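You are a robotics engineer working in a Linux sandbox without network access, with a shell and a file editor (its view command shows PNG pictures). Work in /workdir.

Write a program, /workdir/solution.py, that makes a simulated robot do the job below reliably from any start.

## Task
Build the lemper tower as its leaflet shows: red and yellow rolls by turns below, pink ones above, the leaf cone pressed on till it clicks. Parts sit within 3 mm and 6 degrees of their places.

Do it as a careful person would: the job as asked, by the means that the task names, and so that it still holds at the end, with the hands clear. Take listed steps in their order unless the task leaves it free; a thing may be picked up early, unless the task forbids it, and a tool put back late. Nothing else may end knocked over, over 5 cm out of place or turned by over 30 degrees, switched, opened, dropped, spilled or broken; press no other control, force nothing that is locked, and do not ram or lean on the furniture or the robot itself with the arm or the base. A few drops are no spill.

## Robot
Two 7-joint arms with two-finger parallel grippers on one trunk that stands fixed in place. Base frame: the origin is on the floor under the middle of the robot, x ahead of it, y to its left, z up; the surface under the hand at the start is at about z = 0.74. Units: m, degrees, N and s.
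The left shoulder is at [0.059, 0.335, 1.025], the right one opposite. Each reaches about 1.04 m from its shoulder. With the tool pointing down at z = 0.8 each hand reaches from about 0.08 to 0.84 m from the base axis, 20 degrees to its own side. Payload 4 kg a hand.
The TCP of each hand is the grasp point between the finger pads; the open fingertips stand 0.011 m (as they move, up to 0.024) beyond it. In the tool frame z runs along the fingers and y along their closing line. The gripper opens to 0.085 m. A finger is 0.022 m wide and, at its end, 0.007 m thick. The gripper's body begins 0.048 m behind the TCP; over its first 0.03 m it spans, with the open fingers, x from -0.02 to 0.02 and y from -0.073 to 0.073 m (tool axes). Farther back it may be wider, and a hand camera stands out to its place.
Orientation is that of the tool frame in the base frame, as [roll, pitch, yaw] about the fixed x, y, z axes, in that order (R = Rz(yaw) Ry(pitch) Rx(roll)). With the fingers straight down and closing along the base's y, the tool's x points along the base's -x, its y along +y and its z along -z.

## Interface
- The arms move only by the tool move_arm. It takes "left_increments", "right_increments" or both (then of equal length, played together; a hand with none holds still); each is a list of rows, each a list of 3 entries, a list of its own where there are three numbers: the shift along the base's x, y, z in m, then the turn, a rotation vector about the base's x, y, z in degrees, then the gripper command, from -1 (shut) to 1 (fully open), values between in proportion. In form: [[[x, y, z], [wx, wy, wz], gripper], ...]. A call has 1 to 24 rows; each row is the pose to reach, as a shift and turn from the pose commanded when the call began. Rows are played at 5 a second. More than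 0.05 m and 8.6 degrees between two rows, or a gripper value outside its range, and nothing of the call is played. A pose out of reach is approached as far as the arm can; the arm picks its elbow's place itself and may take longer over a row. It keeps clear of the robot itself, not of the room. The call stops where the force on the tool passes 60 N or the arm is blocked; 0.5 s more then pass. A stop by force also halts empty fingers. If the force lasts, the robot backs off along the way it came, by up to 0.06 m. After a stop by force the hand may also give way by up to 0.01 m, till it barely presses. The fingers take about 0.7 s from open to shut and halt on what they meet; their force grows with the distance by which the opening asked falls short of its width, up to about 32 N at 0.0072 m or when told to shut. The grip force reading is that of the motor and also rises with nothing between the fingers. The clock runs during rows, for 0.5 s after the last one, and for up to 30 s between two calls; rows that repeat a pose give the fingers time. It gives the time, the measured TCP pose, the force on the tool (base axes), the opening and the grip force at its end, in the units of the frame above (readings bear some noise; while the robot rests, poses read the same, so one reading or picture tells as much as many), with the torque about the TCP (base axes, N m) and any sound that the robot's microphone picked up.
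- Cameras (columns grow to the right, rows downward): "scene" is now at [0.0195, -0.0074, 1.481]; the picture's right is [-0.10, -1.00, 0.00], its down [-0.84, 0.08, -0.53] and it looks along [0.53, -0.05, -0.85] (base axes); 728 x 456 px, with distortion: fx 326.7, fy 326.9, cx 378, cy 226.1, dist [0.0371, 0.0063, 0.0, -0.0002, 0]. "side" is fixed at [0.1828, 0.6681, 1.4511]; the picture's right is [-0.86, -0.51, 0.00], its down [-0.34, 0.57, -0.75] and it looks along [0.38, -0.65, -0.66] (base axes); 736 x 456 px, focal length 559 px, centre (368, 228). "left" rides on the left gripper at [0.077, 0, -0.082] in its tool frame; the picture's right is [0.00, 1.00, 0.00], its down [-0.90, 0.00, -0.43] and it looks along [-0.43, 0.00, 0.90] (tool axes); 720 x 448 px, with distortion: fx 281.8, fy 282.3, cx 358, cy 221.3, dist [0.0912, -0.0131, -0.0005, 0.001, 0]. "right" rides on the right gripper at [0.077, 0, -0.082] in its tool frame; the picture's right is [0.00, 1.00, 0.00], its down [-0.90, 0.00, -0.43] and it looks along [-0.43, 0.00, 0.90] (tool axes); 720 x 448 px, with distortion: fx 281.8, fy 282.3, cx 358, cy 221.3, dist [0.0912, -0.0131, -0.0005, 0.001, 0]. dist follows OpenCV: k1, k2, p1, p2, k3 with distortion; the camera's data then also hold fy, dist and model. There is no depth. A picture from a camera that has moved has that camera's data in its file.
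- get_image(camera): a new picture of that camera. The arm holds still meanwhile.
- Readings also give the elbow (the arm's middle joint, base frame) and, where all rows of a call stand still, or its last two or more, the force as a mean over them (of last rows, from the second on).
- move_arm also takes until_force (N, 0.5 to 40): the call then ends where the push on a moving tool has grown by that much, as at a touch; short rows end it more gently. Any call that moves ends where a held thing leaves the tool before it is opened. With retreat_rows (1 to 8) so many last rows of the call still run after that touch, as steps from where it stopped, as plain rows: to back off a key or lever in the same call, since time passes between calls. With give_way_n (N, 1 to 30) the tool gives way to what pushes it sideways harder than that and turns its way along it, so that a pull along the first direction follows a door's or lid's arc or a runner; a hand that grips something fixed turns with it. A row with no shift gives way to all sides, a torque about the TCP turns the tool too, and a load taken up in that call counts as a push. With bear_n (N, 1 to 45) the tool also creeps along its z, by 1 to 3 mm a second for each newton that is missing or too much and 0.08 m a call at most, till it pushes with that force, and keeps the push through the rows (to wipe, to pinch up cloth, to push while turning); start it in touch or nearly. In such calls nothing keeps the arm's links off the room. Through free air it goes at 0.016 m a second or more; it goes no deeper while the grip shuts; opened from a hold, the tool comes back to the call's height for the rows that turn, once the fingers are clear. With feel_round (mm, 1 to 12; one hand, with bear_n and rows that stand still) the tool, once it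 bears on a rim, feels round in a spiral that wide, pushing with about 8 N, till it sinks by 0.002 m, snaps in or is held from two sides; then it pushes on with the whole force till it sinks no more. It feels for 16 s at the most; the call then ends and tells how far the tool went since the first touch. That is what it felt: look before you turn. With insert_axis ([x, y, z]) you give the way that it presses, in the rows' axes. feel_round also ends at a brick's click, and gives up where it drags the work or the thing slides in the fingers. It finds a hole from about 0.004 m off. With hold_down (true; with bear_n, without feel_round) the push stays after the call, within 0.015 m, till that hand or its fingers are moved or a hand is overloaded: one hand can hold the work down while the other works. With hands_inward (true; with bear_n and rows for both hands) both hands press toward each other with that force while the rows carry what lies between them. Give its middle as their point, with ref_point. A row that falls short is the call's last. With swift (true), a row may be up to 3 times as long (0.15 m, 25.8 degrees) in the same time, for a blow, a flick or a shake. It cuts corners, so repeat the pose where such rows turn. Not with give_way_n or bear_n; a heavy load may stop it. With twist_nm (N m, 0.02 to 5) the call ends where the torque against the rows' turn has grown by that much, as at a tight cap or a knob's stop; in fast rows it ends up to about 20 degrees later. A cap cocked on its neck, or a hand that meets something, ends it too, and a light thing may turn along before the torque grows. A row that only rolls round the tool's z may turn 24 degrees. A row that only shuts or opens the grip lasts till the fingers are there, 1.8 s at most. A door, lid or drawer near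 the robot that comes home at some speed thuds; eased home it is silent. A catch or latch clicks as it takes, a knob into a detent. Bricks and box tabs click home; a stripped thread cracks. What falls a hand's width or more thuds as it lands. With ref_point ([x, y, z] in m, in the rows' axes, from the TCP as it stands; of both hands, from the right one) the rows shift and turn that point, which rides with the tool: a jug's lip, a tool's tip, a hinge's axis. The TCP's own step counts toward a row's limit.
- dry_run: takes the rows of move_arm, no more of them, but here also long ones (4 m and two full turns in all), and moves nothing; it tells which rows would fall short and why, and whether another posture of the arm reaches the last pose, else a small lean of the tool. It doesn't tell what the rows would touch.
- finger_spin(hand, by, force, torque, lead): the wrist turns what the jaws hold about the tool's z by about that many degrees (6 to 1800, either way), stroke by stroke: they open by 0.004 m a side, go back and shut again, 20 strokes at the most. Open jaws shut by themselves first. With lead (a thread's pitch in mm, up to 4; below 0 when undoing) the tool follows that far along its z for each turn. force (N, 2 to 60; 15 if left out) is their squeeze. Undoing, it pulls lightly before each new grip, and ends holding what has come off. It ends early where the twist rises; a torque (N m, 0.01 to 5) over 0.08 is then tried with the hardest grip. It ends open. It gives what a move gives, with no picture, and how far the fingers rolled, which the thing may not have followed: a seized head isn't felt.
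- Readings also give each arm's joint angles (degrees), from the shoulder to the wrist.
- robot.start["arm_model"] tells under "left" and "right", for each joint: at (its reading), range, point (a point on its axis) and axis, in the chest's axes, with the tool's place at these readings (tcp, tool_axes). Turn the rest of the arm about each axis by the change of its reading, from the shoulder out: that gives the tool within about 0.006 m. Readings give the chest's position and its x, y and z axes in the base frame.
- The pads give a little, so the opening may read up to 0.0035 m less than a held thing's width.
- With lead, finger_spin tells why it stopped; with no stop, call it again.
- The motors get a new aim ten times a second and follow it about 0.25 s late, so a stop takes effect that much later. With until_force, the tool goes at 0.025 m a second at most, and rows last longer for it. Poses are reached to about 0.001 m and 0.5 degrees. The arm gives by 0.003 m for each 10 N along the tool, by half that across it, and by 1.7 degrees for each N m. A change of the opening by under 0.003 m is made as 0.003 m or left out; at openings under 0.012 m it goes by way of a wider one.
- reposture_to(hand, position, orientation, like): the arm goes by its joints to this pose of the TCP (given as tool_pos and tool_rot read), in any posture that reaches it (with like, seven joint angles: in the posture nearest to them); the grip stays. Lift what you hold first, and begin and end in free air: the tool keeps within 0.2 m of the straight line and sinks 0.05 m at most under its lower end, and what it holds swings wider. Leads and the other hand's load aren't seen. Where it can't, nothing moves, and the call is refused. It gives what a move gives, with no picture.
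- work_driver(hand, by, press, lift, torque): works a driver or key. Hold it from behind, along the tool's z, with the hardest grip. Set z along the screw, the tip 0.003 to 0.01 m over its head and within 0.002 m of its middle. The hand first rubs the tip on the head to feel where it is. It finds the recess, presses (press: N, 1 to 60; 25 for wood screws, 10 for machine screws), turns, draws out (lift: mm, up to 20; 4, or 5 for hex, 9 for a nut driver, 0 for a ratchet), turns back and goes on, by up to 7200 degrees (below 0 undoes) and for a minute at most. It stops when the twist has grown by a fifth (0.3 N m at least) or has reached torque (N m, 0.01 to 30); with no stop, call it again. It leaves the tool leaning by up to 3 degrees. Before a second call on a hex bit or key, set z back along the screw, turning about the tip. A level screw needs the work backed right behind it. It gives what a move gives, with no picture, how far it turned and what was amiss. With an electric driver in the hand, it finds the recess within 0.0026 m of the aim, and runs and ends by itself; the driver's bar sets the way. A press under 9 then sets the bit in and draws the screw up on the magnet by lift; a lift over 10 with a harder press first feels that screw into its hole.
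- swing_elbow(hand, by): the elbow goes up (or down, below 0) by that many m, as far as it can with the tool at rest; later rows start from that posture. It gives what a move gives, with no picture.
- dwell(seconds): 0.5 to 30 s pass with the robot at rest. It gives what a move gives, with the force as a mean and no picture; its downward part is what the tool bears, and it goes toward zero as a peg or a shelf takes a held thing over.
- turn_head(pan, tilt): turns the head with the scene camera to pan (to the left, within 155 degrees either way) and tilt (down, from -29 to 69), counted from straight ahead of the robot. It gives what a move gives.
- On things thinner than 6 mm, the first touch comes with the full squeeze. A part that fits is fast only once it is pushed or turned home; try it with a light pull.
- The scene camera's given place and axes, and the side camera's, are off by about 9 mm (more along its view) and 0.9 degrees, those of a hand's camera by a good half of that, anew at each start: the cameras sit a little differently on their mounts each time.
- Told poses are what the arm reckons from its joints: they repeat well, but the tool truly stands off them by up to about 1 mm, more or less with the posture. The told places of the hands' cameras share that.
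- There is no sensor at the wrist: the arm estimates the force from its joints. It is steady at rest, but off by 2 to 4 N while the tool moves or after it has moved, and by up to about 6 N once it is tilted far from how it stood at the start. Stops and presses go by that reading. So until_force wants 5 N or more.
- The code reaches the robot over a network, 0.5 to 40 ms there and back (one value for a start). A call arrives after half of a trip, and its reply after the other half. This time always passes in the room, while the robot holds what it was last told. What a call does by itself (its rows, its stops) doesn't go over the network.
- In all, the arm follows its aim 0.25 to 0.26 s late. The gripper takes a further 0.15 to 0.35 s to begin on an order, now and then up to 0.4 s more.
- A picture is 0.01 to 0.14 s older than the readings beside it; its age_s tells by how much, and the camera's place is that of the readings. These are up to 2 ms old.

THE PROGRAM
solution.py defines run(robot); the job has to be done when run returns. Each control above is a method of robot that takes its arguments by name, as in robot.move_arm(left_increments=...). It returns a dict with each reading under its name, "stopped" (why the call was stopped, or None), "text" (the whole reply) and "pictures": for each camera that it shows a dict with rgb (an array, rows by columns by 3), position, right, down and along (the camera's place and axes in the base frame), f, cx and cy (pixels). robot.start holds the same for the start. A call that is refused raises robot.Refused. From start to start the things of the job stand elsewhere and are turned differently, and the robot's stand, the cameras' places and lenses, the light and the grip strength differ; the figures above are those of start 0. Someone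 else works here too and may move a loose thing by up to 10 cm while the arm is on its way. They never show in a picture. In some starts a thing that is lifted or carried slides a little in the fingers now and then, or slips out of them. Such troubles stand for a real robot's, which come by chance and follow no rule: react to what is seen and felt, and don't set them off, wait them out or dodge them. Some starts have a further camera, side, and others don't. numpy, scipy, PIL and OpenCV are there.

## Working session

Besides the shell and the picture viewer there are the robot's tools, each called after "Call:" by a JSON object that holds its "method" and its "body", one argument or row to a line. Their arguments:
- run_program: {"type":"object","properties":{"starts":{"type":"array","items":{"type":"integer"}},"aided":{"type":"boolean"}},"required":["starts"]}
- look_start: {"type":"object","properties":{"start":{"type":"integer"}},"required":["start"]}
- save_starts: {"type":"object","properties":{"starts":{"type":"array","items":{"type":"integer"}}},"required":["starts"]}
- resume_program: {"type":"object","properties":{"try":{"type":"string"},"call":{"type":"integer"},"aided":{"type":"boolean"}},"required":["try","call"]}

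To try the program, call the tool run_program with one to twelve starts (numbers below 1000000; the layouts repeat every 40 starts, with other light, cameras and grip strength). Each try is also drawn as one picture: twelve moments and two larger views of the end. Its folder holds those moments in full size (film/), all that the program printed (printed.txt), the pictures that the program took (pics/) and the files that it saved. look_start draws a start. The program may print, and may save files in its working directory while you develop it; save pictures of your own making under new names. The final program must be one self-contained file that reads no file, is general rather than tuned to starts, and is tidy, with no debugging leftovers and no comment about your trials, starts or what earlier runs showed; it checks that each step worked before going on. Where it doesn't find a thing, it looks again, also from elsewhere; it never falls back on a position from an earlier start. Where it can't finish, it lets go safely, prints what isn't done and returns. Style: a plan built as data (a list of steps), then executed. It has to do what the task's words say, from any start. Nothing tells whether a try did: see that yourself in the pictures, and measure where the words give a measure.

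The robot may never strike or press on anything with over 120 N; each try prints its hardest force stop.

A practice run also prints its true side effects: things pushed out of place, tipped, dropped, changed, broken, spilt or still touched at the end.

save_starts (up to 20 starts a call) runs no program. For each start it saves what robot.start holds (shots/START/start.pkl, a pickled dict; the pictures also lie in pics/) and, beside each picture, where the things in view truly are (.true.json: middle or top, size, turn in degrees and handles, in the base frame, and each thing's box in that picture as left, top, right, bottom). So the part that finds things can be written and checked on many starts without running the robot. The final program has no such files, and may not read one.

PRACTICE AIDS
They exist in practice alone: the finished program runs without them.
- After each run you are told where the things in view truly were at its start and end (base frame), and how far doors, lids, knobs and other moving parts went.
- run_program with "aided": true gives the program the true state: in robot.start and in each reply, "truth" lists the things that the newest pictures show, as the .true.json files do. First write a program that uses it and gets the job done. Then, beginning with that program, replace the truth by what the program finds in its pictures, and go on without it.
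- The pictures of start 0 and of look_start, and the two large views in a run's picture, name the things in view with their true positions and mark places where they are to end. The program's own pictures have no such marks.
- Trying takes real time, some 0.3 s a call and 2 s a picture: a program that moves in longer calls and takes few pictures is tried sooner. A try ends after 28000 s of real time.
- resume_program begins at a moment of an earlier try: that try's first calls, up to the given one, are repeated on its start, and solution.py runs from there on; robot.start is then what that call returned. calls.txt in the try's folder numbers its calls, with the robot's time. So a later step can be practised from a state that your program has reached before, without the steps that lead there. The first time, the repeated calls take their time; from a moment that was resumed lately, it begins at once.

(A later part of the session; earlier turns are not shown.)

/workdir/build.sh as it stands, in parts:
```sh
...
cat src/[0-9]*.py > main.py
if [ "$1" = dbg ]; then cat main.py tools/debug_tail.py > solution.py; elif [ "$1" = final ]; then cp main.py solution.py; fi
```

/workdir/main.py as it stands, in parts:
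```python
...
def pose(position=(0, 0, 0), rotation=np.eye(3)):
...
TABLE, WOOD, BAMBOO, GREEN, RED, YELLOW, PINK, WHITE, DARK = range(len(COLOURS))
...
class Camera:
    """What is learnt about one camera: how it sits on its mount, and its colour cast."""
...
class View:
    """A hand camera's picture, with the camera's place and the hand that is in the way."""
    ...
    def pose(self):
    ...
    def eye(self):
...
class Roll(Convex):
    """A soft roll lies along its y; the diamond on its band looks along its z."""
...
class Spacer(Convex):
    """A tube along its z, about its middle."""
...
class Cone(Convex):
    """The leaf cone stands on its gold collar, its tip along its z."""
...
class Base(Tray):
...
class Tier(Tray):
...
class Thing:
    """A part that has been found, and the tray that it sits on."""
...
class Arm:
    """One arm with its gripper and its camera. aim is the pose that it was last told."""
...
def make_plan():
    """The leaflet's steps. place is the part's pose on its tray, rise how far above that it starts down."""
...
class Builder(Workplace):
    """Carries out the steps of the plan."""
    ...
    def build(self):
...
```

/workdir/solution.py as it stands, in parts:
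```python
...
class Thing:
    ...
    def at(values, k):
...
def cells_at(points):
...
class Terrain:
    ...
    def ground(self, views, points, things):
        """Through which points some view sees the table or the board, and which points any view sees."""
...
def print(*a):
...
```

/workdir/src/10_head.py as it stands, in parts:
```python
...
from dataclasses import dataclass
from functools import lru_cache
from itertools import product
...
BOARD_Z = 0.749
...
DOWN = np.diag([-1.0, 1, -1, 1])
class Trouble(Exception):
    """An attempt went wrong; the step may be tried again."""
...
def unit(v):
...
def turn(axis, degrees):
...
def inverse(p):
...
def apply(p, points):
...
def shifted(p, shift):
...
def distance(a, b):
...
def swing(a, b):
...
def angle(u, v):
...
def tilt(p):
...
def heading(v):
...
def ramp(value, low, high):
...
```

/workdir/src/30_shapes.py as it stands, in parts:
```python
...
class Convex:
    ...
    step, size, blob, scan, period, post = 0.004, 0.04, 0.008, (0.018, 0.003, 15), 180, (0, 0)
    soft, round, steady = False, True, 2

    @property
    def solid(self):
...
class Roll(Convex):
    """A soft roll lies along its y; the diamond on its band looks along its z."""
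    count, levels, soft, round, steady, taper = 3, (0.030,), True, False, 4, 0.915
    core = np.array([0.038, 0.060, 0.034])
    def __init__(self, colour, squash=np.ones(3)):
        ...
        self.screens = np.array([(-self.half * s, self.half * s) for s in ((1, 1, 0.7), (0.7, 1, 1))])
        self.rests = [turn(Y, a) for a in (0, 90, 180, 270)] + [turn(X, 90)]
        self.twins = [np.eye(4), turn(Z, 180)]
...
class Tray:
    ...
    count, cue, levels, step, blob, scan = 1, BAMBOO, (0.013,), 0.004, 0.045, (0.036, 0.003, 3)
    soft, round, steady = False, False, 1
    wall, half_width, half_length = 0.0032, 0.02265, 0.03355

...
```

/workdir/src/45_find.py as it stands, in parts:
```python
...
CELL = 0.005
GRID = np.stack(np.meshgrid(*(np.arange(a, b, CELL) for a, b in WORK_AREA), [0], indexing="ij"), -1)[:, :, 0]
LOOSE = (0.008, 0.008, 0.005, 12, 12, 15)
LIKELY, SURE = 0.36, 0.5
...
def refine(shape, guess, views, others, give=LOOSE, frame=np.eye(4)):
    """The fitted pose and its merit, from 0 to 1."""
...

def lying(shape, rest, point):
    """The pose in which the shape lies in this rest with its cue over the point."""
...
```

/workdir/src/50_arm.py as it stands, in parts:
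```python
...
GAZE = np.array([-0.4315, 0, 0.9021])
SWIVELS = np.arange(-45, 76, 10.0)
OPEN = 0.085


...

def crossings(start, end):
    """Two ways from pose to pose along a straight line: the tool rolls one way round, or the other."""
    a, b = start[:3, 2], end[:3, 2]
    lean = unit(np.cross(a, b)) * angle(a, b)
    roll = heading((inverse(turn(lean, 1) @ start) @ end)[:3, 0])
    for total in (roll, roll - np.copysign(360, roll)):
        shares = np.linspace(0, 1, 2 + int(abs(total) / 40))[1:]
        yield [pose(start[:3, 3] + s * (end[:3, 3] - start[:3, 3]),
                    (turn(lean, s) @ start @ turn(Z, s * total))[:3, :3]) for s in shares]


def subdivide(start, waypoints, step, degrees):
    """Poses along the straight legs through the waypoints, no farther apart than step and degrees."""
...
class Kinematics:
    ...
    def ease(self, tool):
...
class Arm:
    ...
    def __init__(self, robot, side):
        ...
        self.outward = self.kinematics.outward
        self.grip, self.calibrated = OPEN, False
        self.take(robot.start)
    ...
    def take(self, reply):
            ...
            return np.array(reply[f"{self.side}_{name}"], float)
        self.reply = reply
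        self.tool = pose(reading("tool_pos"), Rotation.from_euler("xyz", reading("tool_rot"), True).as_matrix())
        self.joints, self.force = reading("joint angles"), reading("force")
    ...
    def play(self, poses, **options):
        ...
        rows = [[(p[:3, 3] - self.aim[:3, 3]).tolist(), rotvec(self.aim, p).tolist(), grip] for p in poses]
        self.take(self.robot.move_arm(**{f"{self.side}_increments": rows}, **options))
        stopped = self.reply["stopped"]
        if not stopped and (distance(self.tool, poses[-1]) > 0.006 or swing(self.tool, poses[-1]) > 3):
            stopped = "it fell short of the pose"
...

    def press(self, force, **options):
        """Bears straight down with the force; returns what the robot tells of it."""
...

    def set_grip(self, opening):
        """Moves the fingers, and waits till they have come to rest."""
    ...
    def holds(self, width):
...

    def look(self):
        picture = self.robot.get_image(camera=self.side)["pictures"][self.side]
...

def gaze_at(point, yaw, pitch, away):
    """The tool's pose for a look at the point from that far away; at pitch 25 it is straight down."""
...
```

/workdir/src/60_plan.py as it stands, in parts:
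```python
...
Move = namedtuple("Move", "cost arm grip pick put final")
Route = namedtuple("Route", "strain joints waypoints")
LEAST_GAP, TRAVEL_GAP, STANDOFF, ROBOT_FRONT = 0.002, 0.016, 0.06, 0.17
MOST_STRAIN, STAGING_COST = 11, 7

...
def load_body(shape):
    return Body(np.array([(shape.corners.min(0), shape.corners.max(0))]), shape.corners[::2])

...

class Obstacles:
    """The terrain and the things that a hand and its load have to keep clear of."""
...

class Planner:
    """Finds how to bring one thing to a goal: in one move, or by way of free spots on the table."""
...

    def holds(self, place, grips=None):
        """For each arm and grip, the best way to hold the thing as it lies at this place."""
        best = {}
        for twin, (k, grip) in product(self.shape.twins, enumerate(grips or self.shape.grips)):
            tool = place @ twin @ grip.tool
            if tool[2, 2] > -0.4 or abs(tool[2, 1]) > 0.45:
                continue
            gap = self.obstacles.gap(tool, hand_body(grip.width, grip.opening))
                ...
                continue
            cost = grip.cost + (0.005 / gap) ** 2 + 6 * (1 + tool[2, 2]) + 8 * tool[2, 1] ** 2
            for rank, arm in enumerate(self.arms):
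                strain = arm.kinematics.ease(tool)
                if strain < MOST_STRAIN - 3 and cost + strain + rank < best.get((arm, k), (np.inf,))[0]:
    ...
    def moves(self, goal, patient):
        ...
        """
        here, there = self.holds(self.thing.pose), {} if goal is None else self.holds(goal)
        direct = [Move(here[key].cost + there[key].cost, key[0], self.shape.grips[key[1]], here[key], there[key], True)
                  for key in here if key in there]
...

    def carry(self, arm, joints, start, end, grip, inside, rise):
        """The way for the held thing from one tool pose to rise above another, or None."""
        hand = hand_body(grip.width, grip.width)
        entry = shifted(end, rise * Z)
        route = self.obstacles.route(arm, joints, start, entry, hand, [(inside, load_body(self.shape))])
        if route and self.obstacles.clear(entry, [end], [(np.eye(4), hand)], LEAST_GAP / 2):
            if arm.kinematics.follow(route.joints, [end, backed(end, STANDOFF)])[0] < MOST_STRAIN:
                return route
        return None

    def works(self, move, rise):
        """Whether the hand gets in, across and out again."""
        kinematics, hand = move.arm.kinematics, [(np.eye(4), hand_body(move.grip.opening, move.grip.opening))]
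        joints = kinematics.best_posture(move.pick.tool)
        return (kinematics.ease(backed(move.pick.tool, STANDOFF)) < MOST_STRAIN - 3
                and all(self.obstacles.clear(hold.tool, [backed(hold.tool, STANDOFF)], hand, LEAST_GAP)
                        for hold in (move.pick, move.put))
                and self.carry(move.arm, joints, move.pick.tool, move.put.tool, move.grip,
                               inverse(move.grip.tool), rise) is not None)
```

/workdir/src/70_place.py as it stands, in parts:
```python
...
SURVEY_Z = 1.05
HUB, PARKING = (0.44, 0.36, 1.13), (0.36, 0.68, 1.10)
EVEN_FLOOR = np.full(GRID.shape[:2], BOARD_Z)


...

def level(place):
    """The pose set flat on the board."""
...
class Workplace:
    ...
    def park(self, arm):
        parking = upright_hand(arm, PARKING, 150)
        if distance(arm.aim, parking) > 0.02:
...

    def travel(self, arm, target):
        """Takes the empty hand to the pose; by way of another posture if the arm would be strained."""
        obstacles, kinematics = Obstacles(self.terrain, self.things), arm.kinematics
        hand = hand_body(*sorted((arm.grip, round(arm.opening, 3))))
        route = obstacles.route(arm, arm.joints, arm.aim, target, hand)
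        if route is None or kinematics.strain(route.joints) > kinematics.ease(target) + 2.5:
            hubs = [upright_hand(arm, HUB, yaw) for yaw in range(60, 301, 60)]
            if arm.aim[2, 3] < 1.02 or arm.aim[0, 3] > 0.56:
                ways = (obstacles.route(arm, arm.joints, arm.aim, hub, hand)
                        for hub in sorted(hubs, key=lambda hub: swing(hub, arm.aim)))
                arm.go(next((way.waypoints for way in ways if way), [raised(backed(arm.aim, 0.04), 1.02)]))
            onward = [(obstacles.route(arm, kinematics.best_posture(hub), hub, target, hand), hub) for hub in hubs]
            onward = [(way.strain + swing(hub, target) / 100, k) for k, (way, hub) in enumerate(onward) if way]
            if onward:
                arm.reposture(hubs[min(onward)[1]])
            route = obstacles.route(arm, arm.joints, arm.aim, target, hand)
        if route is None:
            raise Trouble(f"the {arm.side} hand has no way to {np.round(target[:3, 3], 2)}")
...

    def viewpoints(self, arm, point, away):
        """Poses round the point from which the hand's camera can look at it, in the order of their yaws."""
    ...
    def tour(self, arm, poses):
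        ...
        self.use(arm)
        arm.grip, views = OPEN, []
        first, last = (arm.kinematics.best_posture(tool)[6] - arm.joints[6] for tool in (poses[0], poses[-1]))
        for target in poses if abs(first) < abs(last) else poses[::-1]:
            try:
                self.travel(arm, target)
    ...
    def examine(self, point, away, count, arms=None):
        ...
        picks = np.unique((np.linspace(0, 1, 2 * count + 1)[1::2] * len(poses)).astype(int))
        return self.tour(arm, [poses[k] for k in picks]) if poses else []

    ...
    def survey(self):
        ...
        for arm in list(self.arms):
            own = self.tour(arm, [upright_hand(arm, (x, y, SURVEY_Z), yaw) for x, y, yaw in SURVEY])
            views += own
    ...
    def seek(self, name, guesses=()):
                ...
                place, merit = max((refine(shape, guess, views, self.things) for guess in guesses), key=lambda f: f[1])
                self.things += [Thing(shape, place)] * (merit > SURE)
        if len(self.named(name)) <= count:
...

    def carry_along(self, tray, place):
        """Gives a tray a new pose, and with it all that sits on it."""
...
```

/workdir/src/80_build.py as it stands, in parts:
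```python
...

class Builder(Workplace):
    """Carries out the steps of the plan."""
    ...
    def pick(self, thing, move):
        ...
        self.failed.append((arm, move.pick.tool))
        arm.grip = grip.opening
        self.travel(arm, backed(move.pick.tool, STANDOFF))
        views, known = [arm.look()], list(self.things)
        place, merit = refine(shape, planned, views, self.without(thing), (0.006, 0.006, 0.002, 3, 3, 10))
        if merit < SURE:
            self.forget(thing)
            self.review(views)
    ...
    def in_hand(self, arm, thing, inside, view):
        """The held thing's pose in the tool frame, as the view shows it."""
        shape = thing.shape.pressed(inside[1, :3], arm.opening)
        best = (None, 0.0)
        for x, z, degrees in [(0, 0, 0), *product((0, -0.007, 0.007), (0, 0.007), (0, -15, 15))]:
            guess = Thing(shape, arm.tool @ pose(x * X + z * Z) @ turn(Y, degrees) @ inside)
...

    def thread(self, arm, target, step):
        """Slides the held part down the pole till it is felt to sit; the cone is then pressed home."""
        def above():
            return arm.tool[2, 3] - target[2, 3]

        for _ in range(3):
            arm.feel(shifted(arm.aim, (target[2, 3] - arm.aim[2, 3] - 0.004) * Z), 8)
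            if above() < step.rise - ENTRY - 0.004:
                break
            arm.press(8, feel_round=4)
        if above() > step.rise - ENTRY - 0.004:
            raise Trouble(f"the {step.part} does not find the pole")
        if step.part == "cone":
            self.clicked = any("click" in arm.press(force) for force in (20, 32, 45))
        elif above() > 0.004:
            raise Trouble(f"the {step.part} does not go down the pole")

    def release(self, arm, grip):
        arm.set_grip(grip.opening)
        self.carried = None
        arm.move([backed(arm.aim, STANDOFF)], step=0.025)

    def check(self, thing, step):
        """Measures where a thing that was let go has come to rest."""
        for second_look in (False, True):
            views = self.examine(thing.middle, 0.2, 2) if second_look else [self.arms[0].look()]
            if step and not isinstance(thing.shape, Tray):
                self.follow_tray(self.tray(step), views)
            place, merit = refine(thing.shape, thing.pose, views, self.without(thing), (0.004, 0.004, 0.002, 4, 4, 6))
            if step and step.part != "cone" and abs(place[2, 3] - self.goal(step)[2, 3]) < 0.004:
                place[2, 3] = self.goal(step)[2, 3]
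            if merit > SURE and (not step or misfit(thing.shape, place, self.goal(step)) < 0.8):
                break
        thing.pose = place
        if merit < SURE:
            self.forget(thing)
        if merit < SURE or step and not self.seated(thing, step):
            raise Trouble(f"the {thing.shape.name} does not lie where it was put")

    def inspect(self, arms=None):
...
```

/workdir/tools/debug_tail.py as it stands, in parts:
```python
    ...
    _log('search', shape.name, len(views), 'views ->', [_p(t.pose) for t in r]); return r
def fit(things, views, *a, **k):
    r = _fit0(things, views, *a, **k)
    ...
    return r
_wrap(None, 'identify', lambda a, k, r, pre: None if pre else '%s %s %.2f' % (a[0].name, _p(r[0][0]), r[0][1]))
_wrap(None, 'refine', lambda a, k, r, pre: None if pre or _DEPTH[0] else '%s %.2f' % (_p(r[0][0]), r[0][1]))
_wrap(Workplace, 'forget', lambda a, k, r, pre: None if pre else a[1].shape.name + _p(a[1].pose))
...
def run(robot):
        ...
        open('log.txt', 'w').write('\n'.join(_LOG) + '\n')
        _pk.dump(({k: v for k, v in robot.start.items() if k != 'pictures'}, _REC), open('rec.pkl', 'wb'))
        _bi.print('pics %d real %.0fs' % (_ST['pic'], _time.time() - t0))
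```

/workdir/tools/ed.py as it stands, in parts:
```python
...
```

View /workdir/runs/010_start0/film.png

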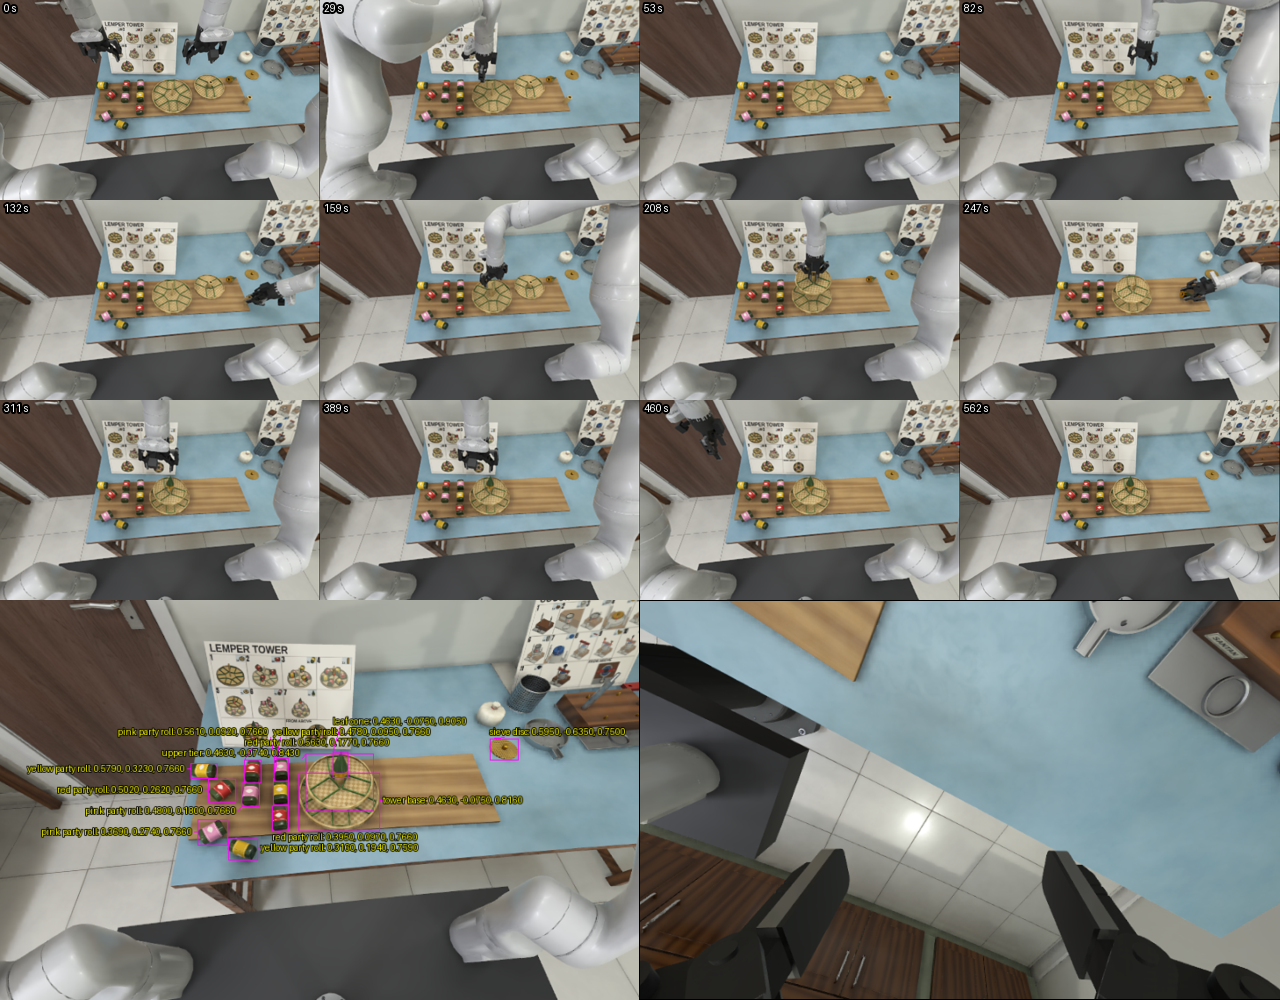

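```bash
cd /workdir; python3 - <<'EOF'
import sys; sys.path[:0]=['tools']
from ed import *
f='tools/debug_tail.py'
between(f,'def fit(things','_wrap(None, \'identify\'','''_FITS, _MOUNTS = [], {}
_look0 = Arm.look
def _look(self):
    v = _look0(self); v.index = _ST['pic'] - 1; _MOUNTS[self.side] = self.camera; _VIEWS.append((self.side, v.tool, v.opening)); return v
_VIEWS = []
Arm.look = _look
def _th(t): return (t.shape.name, getattr(t.shape, 'half', None), t.pose.copy())
def fit(things, views, give, frame=np.eye(4), others=(), *a, **k):
    r = _fit0(things, views, give, frame, others, *a, **k)
    if not _DEPTH[0]:
        _FITS.append(dict(things=[_th(t) for t in things], views=[v.index for v in views], give=give, frame=frame, others=[_th(t) for t in others if t not in things], reaches=k.get('reaches'), result=r))
        _log('  fit#%d' % (len(_FITS) - 1), things[0].shape.name, len(things), 'v%d' % len(views), _d(things[0].pose, r[0]), 'share %.2f' % r[1], 'mount %s' % (k['camera'].mount[:3, 3] * 1000).round(1) if k.get('camera') else '')
    return r
''')
sub(f,"_REC), open('rec.pkl', 'wb'))","_REC, _VIEWS, _FITS, {s: c.mount for s, c in _MOUNTS.items()}), open('rec.pkl', 'wb'))")
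EOF
cat > tools/rp.py <<'EOF'
import sys,glob; sys.path[:0]=['/workdir/tools']
from dev import *
SH={s.name:s for s in (Base(),Tier(),Roll(RED),Roll(YELLOW),Roll(PINK),Cone(),Spacer())}
def thing(t):
    s=SH[t[0]]
    if t[1] is not None and not np.allclose(t[1],s.half): s=Roll(s.cue,t[1]/s.half)
    return Thing(s,t[2])
class Run:
    def __init__(s,d):
        s.d=d=glob.glob(f'/workdir/runs/{d}*')[0]; r=pickle.load(open(d+'/rec.pkl','rb')); s.start,s.rec=r[:2]
        s.files=[f for f in sorted(glob.glob(d+'/pics/*.png'),key=lambda f:int(f.split('/')[-1].split('_')[0])) if '/000_' not in f]
        s.pics=[list(x[2]['pictures'].values())[0] for x in s.rec if x[0]=='get_image']
        s.cams={'left':Camera(),'right':Camera()}; s._v={}
        if len(r)>2:
            s.meta,s.fits=r[2:4]
            for k,m in r[4].items(): s.cams[k].mount=m
        else:
            s.meta=[]; last=s.start
            for n,kw,rep in s.rec:
                if n=='get_image':
                    sd=kw['camera']; s.meta.append((sd,pose(last[sd+'_tool_pos'],Rotation.from_euler('xyz',last[sd+'_tool_rot'],True).as_matrix()),last[sd+'_opening']))
                else: last=rep
        s.warm=set()
    def view(s,k):
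        if k not in s._v:
            side,tool,op=s.meta[k]
            if side not in s.warm:
                s.warm.add(side)
                for j in [j for j,m in enumerate(s.meta) if m[0]==side][:6]:
                    if j<k: s.view(j)
            s._v[k]=View(dict(s.pics[k],rgb=cv2.imread(s.files[k])[...,::-1]),s.cams[side],tool,op)
        return s._v[k]
    def args(s,n):
        f=s.fits[n]; k={'reaches':f['reaches']} if f['reaches'] else {}
        return ([thing(t) for t in f['things']],[s.view(k) for k in f['views']],f['give'],f['frame'],[thing(t) for t in f['others']]),k
    def draw(s,n,box=380,place=None):
        (th,vs,_,_,ot),_=s.args(n); p=s.fits[n]['result'][0] if place is None else place
        return [draw(v,th[0].shape,p,others=ot,box=box) for v in vs]
if __name__=='__main__':
    R=Run(sys.argv[1]); ims=[]
    for a in sys.argv[2:]:
        ims+=[cv2.resize(bgr(R.view(int(a[1:])-1)),None,fx=.75,fy=.75,interpolation=cv2.INTER_AREA)] if a[0]=='p' else R.draw(int(a))
    mont(ims,'/workdir/view/a.png',3 if any(a[0]=='p' for a in sys.argv[2:]) else 4)
EOF
grep -n "fit base 1 v5" runs/010_start0/log.txt; python3 - <<'EOF'
import sys; sys.path[:0]=['/workdir/tools']
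from rp import *
R=Run('010_start0')
ims=[]
for k in (20,21,22,37):
    v=R.view(k); ims+=[bgr(v)[100:420,200:520],classpic(v)[100:420,200:520]]
mont(ims[::2]+ims[1::2],'view/a.png',4,1.2)
EOF
```

```text
3:[22 p10]   fit base 1 v5 d[1.  3.4 0.2] r[ 0.1 -0.   0.2] share 0.78 mount [ 2.2  3.2 -2.9]
11:[45 p20]   fit base 1 v5 d[6.4 4.  0.6] r[0.1 0.  0.2] share 0.91 mount [5.8 0.3 9.8]
```

View /workdir/view/a.png

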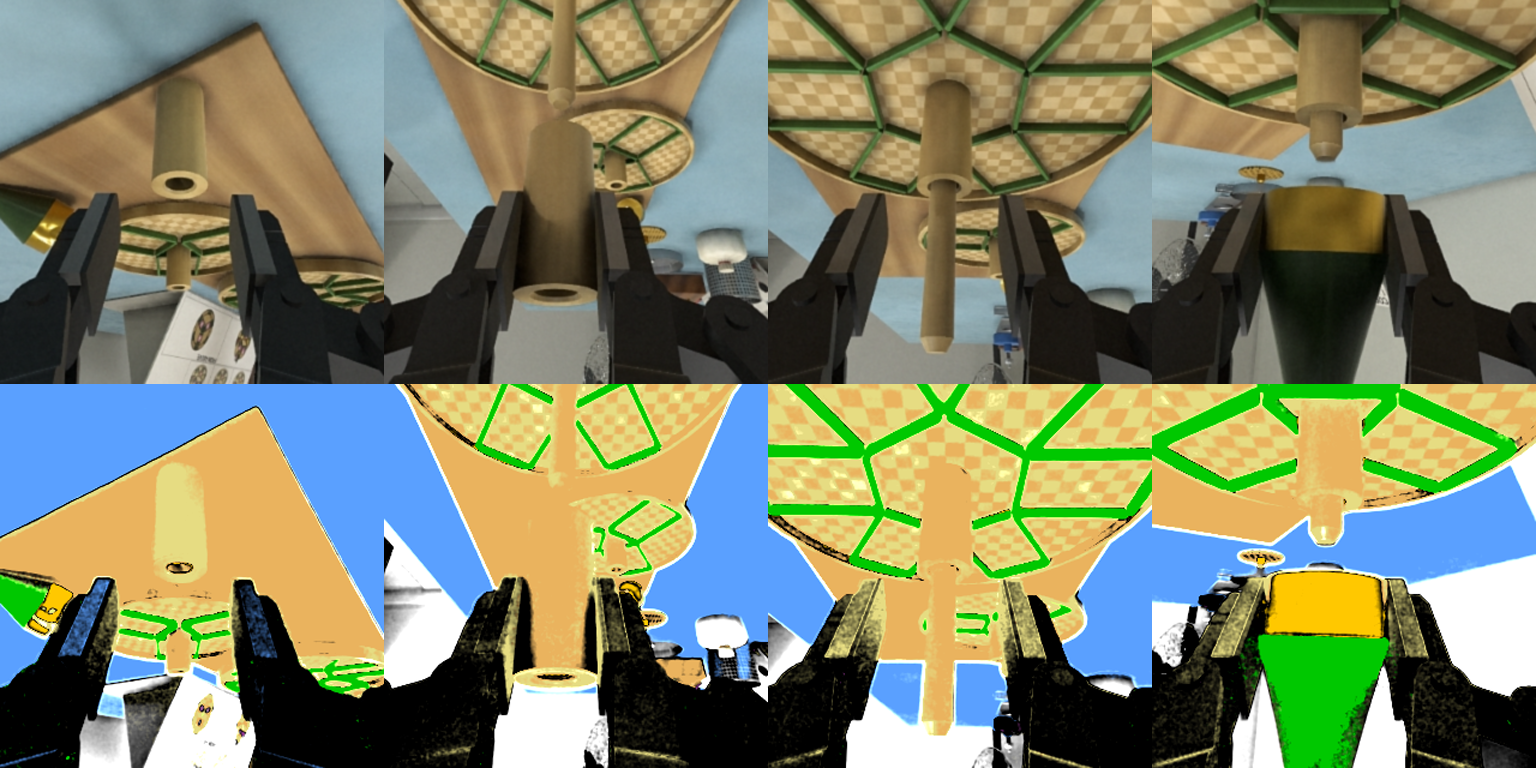

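```bash
cd /workdir; sed -n '/search spacer/,$p' runs/010_start1/log.txt | cut -c1-260 | head -48; cat > tools/replay.py <<'EOF'
"""Re-runs a Builder on the recorded replies of a try, up to a call; gives the Builder's state."""
import sys,glob,pickle,cv2,types,numpy as np
class End(BaseException): pass
def replay(d,upto=None,current=False,plan=None):
    d=glob.glob(f'/workdir/runs/{d}*')[0]; r=pickle.load(open(d+'/rec.pkl','rb')); start,rec=r[:2]
    files=[f for f in sorted(glob.glob(d+'/pics/*.png'),key=lambda f:int(f.split('/')[-1].split('_')[0])) if '/000_' not in f]
    M=types.ModuleType('old'); sys.modules['old']=M
    src=open('/workdir/main.py' if current else d+'/solution.py').read()
    exec(compile(src,'old','exec'),M.__dict__)
    class Rob:
        class Refused(Exception): pass
        def __init__(s): s.start=start; s.n=0; s.p=0
        def __getattr__(s,name):
            def call(**kw):
                if s.n>=(upto or len(rec)): raise End
                n,k,rep=rec[s.n]; s.n+=1
                if n!=name: print('DIVERGED at',s.n,n,name); raise End
                if n=='get_image':
                    rep=dict(rep,pictures={c:dict(v,rgb=cv2.imread(files[s.p])[...,::-1]) for c,v in rep['pictures'].items()}); s.p+=1
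                return rep
            return call
    B=M.Builder(Rob(),plan(M) if plan else M.make_plan())
    try: B.build()
    except End: pass
    return M,B
EOF
```

```text
[45 p19] search spacer 19 views -> ['(0.5996 -0.3122 0.7513 t94.9 h178.2)']
[45 p19] choose == spacer right cost 6.6 w25 (0.579 -0.312 0.771 lean 25 cam 178)->(0.461 0.095 0.813 lean 60 cam 119) 
[49 p20]   fit spacer 1 v1 d[ 0.5 -1.3  1. ] r[-0.1 -2.7 -0.5] share 0.75 
[49 p20] refine (0.6001 -0.3135 0.7524 t92.2 h177.7) 0.67
[51 p20]  move {'until_force': 5} [0.5791, -0.3124, 0.7708] F [1.0, 0.2, -1.3] op 0.0392 0.1  
[54 p20] set_grip op 0.0259 squeeze 37.7
[58 p21]   fit spacer 1 v1 d[-0.3  0.3 -0.7] r[-0.7 -0.8  0.1] share 0.72 
[58 p21]   fit base 1 v1 d[-0.8  1.7  0.1] r[ 0.   0.  -0.1] share 0.83 
[60 p21]  move {'until_force': 8} [0.4607, 0.0964, 0.8118] F [-0.6, -2.8, 3.7] op 0.0259 37.8  
[61 p21] set_grip op 0.0388 squeeze 0.0
[63 p22]   fit base 1 v1 d[ 0.3 -0.6 -0.3] r[ 0.1  0.  -0.1] share 0.88 
[63 p22]   fit spacer 1 v1 d[ 0.5 -0.2  0. ] r[0.6 0.2 0. ] share 0.81 
[63 p22] refine (0.4515 0.1120 0.7892 t0.7 h-60.9) 0.50
[63 p22] check OK spacer d[-0.4  0.3  0. ] misfit 0.17
[63 p22] choose == upper tier right cost 1.1 w25 (0.449 -0.127 0.790 lean 1 cam 179)->(0.452 0.112 0.863 lean 0 cam 179) 
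[68 p24]   fit base 1 v2 d[ 0.4 -0.5 -0.2] r[0.  0.1 0. ] share 0.85 
[68 p24]   fit spacer 1 v2 d[-0.1  0.6 -0. ] r[-0.1 -0.1 -0. ] share 0.42 
[68 p24] refine (0.4518 0.1122 0.7906 t0.5 h-60.8) 0.43
[68 p24] inspect done
[68 p24] choose == upper tier right cost 1.1 w25 (0.449 -0.127 0.790 lean 1 cam 179)->(0.452 0.111 0.863 lean 0 cam 179) 
[70 p24] reposture right
[72 p25]   fit upper tier 1 v1 d[ 0.2 -2.4  0.8] r[-0.1 -0.4  0.1] share 0.88 
[72 p25] refine (0.4489 -0.1296 0.7477 t0.3 h-0.8) 0.87
[74 p25]  move {'until_force': 5} [0.4487, -0.13, 0.7906] F [0.3, -0.6, -1.7] op 0.0395 0.1  
[76 p25] set_grip op 0.0248 squeeze 37.6
[78 p26]   fit upper tier 1 v1 d[ 0.5 -0.2 -1.8] r[-0.1  0.   0.1] share 0.86 
[80 p26]  move {'until_force': 8} [0.4524, 0.1112, 0.862] F [-0.4, 0.5, 0.2] op 0.0248 37.5  
[81 p26] set_grip op 0.0392 squeeze 0.1
[83 p27]   fit upper tier 1 v1 d[ 0.1 -0.2  0.3] r[0.2 0.1 0.1] share 0.86 
[83 p27] refine (0.4526 0.1109 0.8176 t0.3 h-0.8) 0.83
[83 p27] check OK upper tier d[ 0.2 -0.5  0. ] misfit 0.20
[83 p27] choose == cone right cost 13.5 w40 (0.496 -0.274 0.782 lean 4 cam -15)->(0.515 -0.202 0.782 lean 3 cam 90) STAGE tilt 108
[86 p28]   fit cone 1 v1 d[ 0.6  3.7 -0.1] r[-0.1 -0.   2.9] share 0.35 
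[86 p28] refine (0.5089 -0.2740 0.7746 t109.4 h-12.2) 0.43
[86 p28] forget cone(0.5083 -0.2778 0.7747 t109.4 h-15.2)
[95 p31] identify cone (0.5103 -0.2711 0.7712 t106.4 h-9.2) 0.60
[95 p31] search cone 3 views -> ['(0.5103 -0.2711 0.7712 t106.4 h-9.2)']
[95 p31] choose == cone left cost 9.1 w40 (0.490 -0.268 0.777 lean 41 cam 171)->(0.453 0.122 0.886 lean 65 cam -90) 
[97 p31] !! Trouble: the left hand has no way to [ 0.45 -0.26  0.82].
[97 p31] choose == cone left cost 14.7 w40 (0.495 -0.269 0.779 lean 16 cam -9)->(0.532 -0.235 0.781 lean 18 cam -30) STAGE tilt 108
[97 p31] !! Trouble: the left hand has no way to [ 0.48 -0.27  0.84].
[97 p31] choose == cone left cost 14.7 w40 (0.495 -0.269 0.779 lean 16 cam 171)->(0.532 -0.235 0.781 lean 18 cam 150) STAGE tilt 108
[97 p31] !! Trouble: the left hand has no way to [ 0.48 -0.27  0.84].
[97 p31] choose == cone left cost 15.3 w40 (0.492 -0.268 0.785 lean 16 cam -9)->(0.530 -0.234 0.787 lean 18 cam -30) STAGE tilt 108
[97 p31] !! Trouble: the left hand has no way to [ 0.48 -0.27  0.84].
[97 p31] choose == cone left cost 15.3 w40 (0.492 -0.268 0.785 lean 16 cam 171)->(0.530 -0.234 0.787 lean 18 cam 150) STAGE tilt 108
[97 p31] !! Trouble: the left hand has no way to [ 0.48 -0.27  0.84].
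[97 p31] choose none
```

```bash
cd /workdir; python3 - <<'EOF'
import sys; sys.path[:0]=['tools']
from ed import *
f='50_arm.py'
between(f,'def crossings','def subdivide','''def crossings(start, end):
    """Two rows of poses on the straight line from pose to pose: the tool rolls one way round, or the other."""
    a, b = start[:3, 2], end[:3, 2]
    lean = unit(np.cross(a, b)) * angle(a, b)
    roll = heading((inverse(turn(lean, 1) @ start) @ end)[:3, 0])
    for total in (roll, roll - np.copysign(360, roll)):
        shares = np.linspace(0, 1, 2 + int(max(distance(start, end) / 0.015, (abs(total) + angle(a, b)) / 6)))
        yield [pose(start[:3, 3] + s * (end[:3, 3] - start[:3, 3]),
                    (turn(lean, s) @ start @ turn(Z, s * total))[:3, :3]) for s in shares]


''')
sub(f,'''        self.reply = reply
''','''        self.heard += str(reply.get("heard", ""))
''')
sub(f,"self.grip, self.calibrated = OPEN, False","self.grip, self.calibrated, self.heard = OPEN, False, \"\"")
sub(f,'''        self.take(self.robot.move_arm(**{f"{self.side}_increments": rows}, **options))
        stopped = self.reply["stopped"]
''','''        reply = self.robot.move_arm(**{f"{self.side}_increments": rows}, **options)
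        self.take(reply)
        stopped = reply["stopped"]
''')
between(f,'    def press','    def set_grip','''    def press(self, force, rows, **options):
        """Bears straight down with the force."""
        self.play([self.aim] * rows, bear_n=force, insert_axis=[0, 0, -1], **options)
        self.aim = self.tool

''')
sub(f,'''def gaze_at(''','''def obliqueness(tool):
    """How far the hand's camera looks from straight down."""
    return angle(tool[:3, :3] @ GAZE, -Z)


def gaze_at(''')
sub(f,'''OPEN = 0.085
''','''OPEN, HUB = 0.085, (0.44, 0.36, 1.13)
''')
sub(f,'''    def look(self):''','''    def upright(self, position, yaw):
        """A pose with the fingers down; position and yaw are the left arm's, and mirrored for the right."""
        return shifted(turn(Z, yaw * self.outward) @ DOWN, np.multiply(position, (1, self.outward, 1)))

    def hubs(self):
        """Poses in free air at which the arm may change its posture."""
        return [self.upright(HUB, yaw) for yaw in range(60, 301, 60)]

    def look(self):''')

f='60_plan.py'
sub(f,'Route = namedtuple("Route", "strain joints waypoints")','Route = namedtuple("Route", "strain joints waypoints hub", defaults=[None])')
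sub(f,'MOST_STRAIN, STAGING_COST = 11, 7','MOST_STRAIN, STAGING_COST, MOST_OBLIQUE = 11, 7, 47')
sub(f,"shape.corners[::2])","shape.solid[::3])")
between(f,'class Obstacles','class Planner','''def taut(heights):
    """The places along a row of heights on which a string rests that is pulled tight over them."""
    rests = [0]
    while rests[-1] < len(heights) - 1:
        ahead = heights[rests[-1] + 1:] - heights[rests[-1]]
        rests.append(rests[-1] + 1 + int(np.argmax(ahead / np.arange(1, len(ahead) + 1))))
    return rests


class Obstacles:
    """The terrain and the things that a hand and its load have to keep clear of."""

    def __init__(self, terrain, things):
        self.ground = terrain.heights if terrain else EVEN_FLOOR
        self.points = np.concatenate([np.zeros((0, 3))] + [apply(t.pose, t.shape.solid) for t in things])

    @cached_property
    def skyline(self):
        """The height that a passing hand keeps above each cell; it would also clear a roll that is not known."""
        heights = np.maximum(self.ground, BOARD_Z + 0.036)
        np.maximum.at(heights, cells_at(self.points), self.points[:, 2])
        return ndimage.maximum_filter(heights, 1 + 2 * round(TRAVEL_GAP / CELL)) + TRAVEL_GAP

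    def gap(self, place, body):
        """The body's distance from the nearest obstacle, up to 0.03."""
        points = apply(place, body.points)
        gap = min(0.03, (points[:, 2] - self.ground[cells_at(points)]).min(), points[:, 0].min() - ROBOT_FRONT)
        if gap > 0:
            near = self.points[self.points[:, 2] > points[:, 2].min() - gap]
            near = apply(inverse(place), near)
            near = near[((near > body.boxes[:, 0].min(0) - gap) & (near < body.boxes[:, 1].max(0) + gap)).all(1)]
            outside = np.maximum(np.maximum(body.boxes[:, :1] - near, near - body.boxes[:, 1:]), 0)
            gap = np.sqrt((outside ** 2).sum(-1).min(initial=gap ** 2))
        return gap

    def clear(self, start, end, hand, margin=LEAST_GAP / 2):
        return all(self.gap(tool, hand) >= margin for tool in subdivide(start, [end], 0.015, 10))

    def route(self, arm, joints, start, end, hand, load=np.zeros((0, 3))):
        """A low way up, across and down that is clear and suits the arm, or None; load are points in the hand."""
        for poses in crossings(start, end):
            points = np.array([apply(tool, np.r_[hand.points, load]) for tool in poses])
            lifts = (self.skyline[cells_at(points)] - points[..., 2]).max(1)
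            heights = np.maximum(lifts, 0) + [tool[2, 3] for tool in poses]
            rests = taut(heights)
            stops = sorted({*rests, *range(0, len(poses), 8)})
            waypoints = [raised(poses[k], np.interp(k, rests, heights[rests])) for k in stops] + [end]
            if points[..., 0].min() > min(ROBOT_FRONT, points[0, :, 0].min() - 0.005):
                strain, last = arm.kinematics.follow(joints, waypoints)
                if (strain < max(MOST_STRAIN, arm.kinematics.strain(joints) + 1) and self.clear(*waypoints[-2:], hand)
                        and self.clear(start, waypoints[0], hand, min(LEAST_GAP / 2, self.gap(start, hand) - 0.0005))):
                    return Route(strain, last, waypoints)
        return None

    def approach(self, arm, target, hand):
        """The empty hand's way to the pose: from where it is or, if that strains the arm, from a hub."""
        kinematics = arm.kinematics
        direct = self.route(arm, arm.joints, arm.aim, target, hand)
        if direct and kinematics.strain(direct.joints) < kinematics.ease(target) + 2.5:
            return direct
        for hub in sorted(arm.hubs(), key=lambda hub: swing(hub, target))[:3]:
            route = self.route(arm, kinematics.best_posture(hub), hub, target, hand)
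            if route and (not direct or kinematics.strain(route.joints) < kinematics.strain(direct.joints) - 1):
                return route._replace(hub=hub)
        return direct


''')
sub(f,'''    def holds(self, place, grips=None):
        """For each arm and grip, the best way to hold the thing as it lies at this place."""
        best = {}
        for twin, (k, grip) in product(self.shape.twins, enumerate(grips or self.shape.grips)):
            tool = place @ twin @ grip.tool
            if tool[2, 2] > -0.4 or abs(tool[2, 1]) > 0.45:
''','''    def holds(self, place, most_oblique=90):
        """For each arm and grip, the best way to hold the thing as it lies at this place."""
        best = {}
        for twin, (k, grip) in product(self.shape.twins, enumerate(self.shape.grips)):
            tool = place @ twin @ grip.tool
            if tool[2, 2] > -0.4 or abs(tool[2, 1]) > 0.45 or obliqueness(tool) > most_oblique:
''')
sub(f,"8 * tool[2, 1] ** 2\n","8 * tool[2, 1] ** 2\n            cost += 2 * ramp(obliqueness(tool), 35, 85)\n")
sub(f,"else self.holds(goal)\n","else self.holds(goal, MOST_OBLIQUE)\n")
between(f,'    def carry',None,'''    def carry(self, arm, joints, start, end, grip, inside, rise):
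        """The way for the held thing from one tool pose to rise above another, or None."""
        hand, entry = hand_body(grip.width, grip.width), shifted(end, rise * Z)
        route = self.obstacles.route(arm, joints, start, entry, hand, apply(inside, load_body(self.shape).points))
        if route and self.obstacles.clear(entry, end, hand):
            if arm.kinematics.follow(route.joints, [end, backed(end, STANDOFF)])[0] < MOST_STRAIN:
                return route
        return None

    def works(self, move, rise):
        """Whether the hand gets in, across and out again."""
        arm, grip, pick, put = move.arm, move.grip, move.pick.tool, move.put.tool
        hand = hand_body(grip.opening, grip.opening)
        if not all(self.obstacles.clear(tool, backed(tool, STANDOFF), hand, LEAST_GAP) for tool in (pick, put)):
            return False
        route = self.obstacles.approach(arm, backed(pick, STANDOFF), hand)
        if route is None:
            return False
        strain, joints = arm.kinematics.follow(route.joints, [pick])
        return strain < MOST_STRAIN and bool(self.carry(arm, joints, pick, put, grip, inverse(grip.tool), rise))


''')
sub('10_head.py','from functools import lru_cache','from functools import cached_property, lru_cache')
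sub('45_find.py','LOOSE = (','EVEN_FLOOR = np.full(GRID.shape[:2], BOARD_Z)\nLOOSE = (')

f='70_place.py'
between(f,'HUB, PARKING','def level','''PARKING = (0.36, 0.68, 1.10)


''')
sub(f,"upright_hand(arm, PARKING, 150)","arm.upright(PARKING, 150)")
sub(f,"upright_hand(arm, (x, y, SURVEY_Z), yaw)","arm.upright((x, y, SURVEY_Z), yaw)")
between(f,'    def travel','    def viewpoints','''    def travel(self, arm, target):
        """Takes the empty hand to the pose."""
        obstacles = Obstacles(self.terrain, self.things)
        hand = hand_body(*sorted((arm.grip, round(arm.opening, 3))))
        route = obstacles.approach(arm, target, hand)
        if route and route.hub is not None:
            if arm.aim[2, 3] < 1.02 or arm.aim[0, 3] > 0.56:
                ways = (obstacles.route(arm, arm.joints, arm.aim, hub, hand)
                        for hub in sorted(arm.hubs(), key=lambda hub: swing(hub, arm.aim)))
                arm.go(next((way.waypoints for way in ways if way), [raised(backed(arm.aim, 0.04), 1.02)]))
            arm.reposture(route.hub)
            route = obstacles.route(arm, arm.joints, arm.aim, target, hand)
        if route is None:
            raise Trouble(f"the {arm.side} hand has no way to {np.round(target[:3, 3], 2)}")
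        arm.go(route.waypoints)

''')

f='80_build.py'
sub(f,'''        arm.grip = grip.opening
        self.travel(arm, backed(move.pick.tool, STANDOFF))
        views, known = [arm.look()], list(self.things)
        place, merit = refine(shape, planned, views, self.without(thing), (0.006, 0.006, 0.002, 3, 3, 10))
        if merit < SURE:
''','''        views, known = [], list(self.things)
        if obliqueness(move.pick.tool) > 40:
            views = self.tour(arm, sorted(self.viewpoints(arm, thing.middle, 0.2),
                                          key=lambda tool: swing(tool, move.pick.tool))[:1])
        arm.grip = grip.opening
        self.travel(arm, backed(move.pick.tool, STANDOFF))
        views.append(arm.look())
        place, merit = recognise(shape, planned, views, self.without(thing), (0.006, 0.006, 0.002, 3, 3, 10))
        if merit < shape.sure:
''')
sub(f,'''            place, merit = refine(thing.shape, thing.pose, views, self.without(thing), (0.004, 0.004, 0.002, 4, 4, 6))
            if step and step.part != "cone" and abs(place[2, 3] - self.goal(step)[2, 3]) < 0.004:
                place[2, 3] = self.goal(step)[2, 3]
            if merit > SURE and (not step or misfit(thing.shape, place, self.goal(step)) < 0.8):
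                break
        thing.pose = place
        if merit < SURE:
            self.forget(thing)
        if merit < SURE or step and not self.seated(thing, step):
            raise Trouble(f"the {thing.shape.name} does not lie where it was put")
''','''            place, merit = recognise(shape, thing.pose, views, self.without(thing), (0.004, 0.004, 0.002, 4, 4, 6))
            if step and abs(place[2, 3] - self.goal(step)[2, 3]) < 0.004:
                place[2, 3] = self.goal(step)[2, 3]
            if merit > shape.sure and (not step or misfit(shape, place, self.goal(step)) < 0.8):
                break
        thing.pose = place
        if merit < shape.sure:
            self.forget(thing)
        if merit < shape.sure or step and not self.seated(thing, step):
            raise Trouble(f"the {shape.name} does not lie where it was put")
''')
sub(f,'''        for second_look in (False, True):
''','''        shape = thing.shape
        for second_look in (False, True):
''')
sub(f,"if step and not isinstance(thing.shape, Tray):\n                self.follow","if step and not isinstance(shape, Tray):\n                self.follow")
between(f,'    def thread','    def release','''    def thread(self, arm, target, step):
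        """Slides the held part down the pole till it sits; the cone is pressed on till it clicks."""
        def above():
            return arm.tool[2, 3] - target[2, 3]

        arm.heard = ""
        for _ in range(3):
            arm.feel(shifted(arm.aim, (target[2, 3] - arm.aim[2, 3] - 0.003) * Z), 8)
            if above() < step.rise - ENTRY - 0.006:
                break
            arm.press(8, 4, feel_round=5)
        if above() > step.rise - ENTRY - 0.006:
            raise Trouble(f"the {step.part} does not find the pole")
        if step.part == "cone":
            for force in (10, 14, 18, 22, 26, 30):
                if not has_clicked(arm) and above() > -0.005:
                    arm.press(force, 6)
            self.clicked = has_clicked(arm)
        elif above() > 0.004:
            raise Trouble(f"the {step.part} does not go down the pole")

''')
sub(f,'''class Builder(''','''def has_clicked(arm):
    return "snap" in arm.heard or "click" in arm.heard


class Builder(''')
sub('70_place.py','''        arm.grip, views = OPEN, []
        first, last = (arm.kinematics.best_posture(tool)[6] - arm.joints[6] for tool in (poses[0], poses[-1]))
        for target in poses if abs(first) < abs(last) else poses[::-1]:
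''','''        arm.grip, views = OPEN, []
        rolls = [abs(arm.kinematics.best_posture(tool)[6] - arm.joints[6]) for tool in poses]
        for target in poses[::-1] if rolls[-1:] < rolls[:1] else poses:
''')
sub('70_place.py',"for k in picks]) if poses else []","for k in picks] if poses else [])")
sub('70_place.py',"(merit > SURE)","(merit > shape.sure)")
sub('45_find.py','''def lying(''','''def recognise(shape, guess, views, others, give):
    """Like refine, but also tries the other sides that the shape may have up."""
    return max((refine(shape, guess @ flip, views, others, give) for flip in shape.flips), key=lambda f: f[1])


def lying(''')
f='30_shapes.py'
sub(f,"    soft, round, steady = False, True, 2\n","    soft, round, steady, sure, flips = False, True, 2, 0.40, [np.eye(4)]\n")
sub(f,"    soft, round, steady = False, False, 1\n","    soft, round, steady, sure, flips = False, False, 1, 0.5, [np.eye(4)]\n")
sub(f,"count, levels, soft, round, steady, taper = 3, (0.030,), True, False, 4, 0.915","count, levels, taper = 3, (0.030,), 0.915\n    soft, round, steady, sure, flips = True, False, 4, 0.5, [turn(Y, a) for a in (0, 90, 180, 270)]")
sub(f,"self.rests = [turn(Y, a) for a in (0, 90, 180, 270)] + [turn(X, 90)]","self.rests = [*self.flips, turn(X, 90)]")
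f='tools/debug_tail.py'
sub(f,"_wrap(None, 'refine', lambda a, k, r, pre: None if pre or _DEPTH[0] else '%s %.2f' % (_p(r[0][0]), r[0][1]))","""_rec0 = recognise
def recognise(shape, guess, views, others, give):
    first = refine(shape, guess, views, others, give); _DEPTH[0] += 1
    rest = [refine(shape, guess @ f, views, others, give) for f in shape.flips[1:]]; _DEPTH[0] -= 1
    r = max([first] + rest, key=lambda f: f[1])
    _log('recognise', _p(r[0]), ' '.join('%.2f' % f[1] for f in [first] + rest)); return r""")
EOF
./build.sh dbg; python3 -c "import main"; cat >> solution.py <<'EOF'
_plan0 = make_plan
def make_plan(): p = _plan0(); return [p[6], p[7], p[11]]
EOF
cat > tools/t_route.py <<'EOF'
import sys,time; sys.path[:0]=['/workdir/tools']
from replay import *
O,B0=replay('010_start1',97,plan=lambda M:[M.make_plan()[k] for k in (6,7,11)])
from dev import *
class Rob:
    start=B0.arms[0].robot.start
B=Builder(Rob(),make_plan())
for a in B.arms:
    o=[x for x in B0.arms if x.side==a.side][0]; a.aim,a.tool,a.joints,a.opening=o.aim,o.tool,o.joints,o.opening
B.terrain=B0.terrain; B.things=[Thing(B.shapes[t.shape.name],t.pose) for t in B0.things]
B.things.append(Thing(B.shapes['cone'],pose((.5103,-.2711,.7712))@turn(Z,170.8)@turn(Y,108))) if not B.named('cone') else 0
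B.settle()
t=time.time(); th,m=B.next_move(B.plan[11]); print(time.time()-t, m.arm.side,m.cost,m.final,obliqueness(m.pick.tool),obliqueness(m.put.tool),180-tilt(m.pick.tool),180-tilt(m.put.tool),tilt(m.put.place))
EOF
python3 tools/t_route.py 2>&1 | tail -5
```

```text
                      ~~~~^^^
  File "/workdir/tools/t_route.py", line 3, in <lambda>
    O,B0=replay('010_start1',97,plan=lambda M:[M.make_plan()[k] for k in (6,7,11)])
                                               ~~~~~~~~~~~~~^^^
IndexError: list index out of range
```

```bash
cd /workdir; sed -i 's/,plan=lambda M:\[M.make_plan()\[k\] for k in (6,7,11)\]//' tools/t_route.py; python3 tools/t_route.py 2>&1 | tail -4
```

```text
[0] Trouble: the left hand has no way to [ 0.48 -0.27  0.84].
[0] Trouble: there is no way to bring the cone to its place.
[0] Not done: cone on the upper tier.
1.5006051063537598 left 16.556762925890034 False 7.563111464057445 7.563111464057445 17.99999999999997 17.99999999999997 108.0
```

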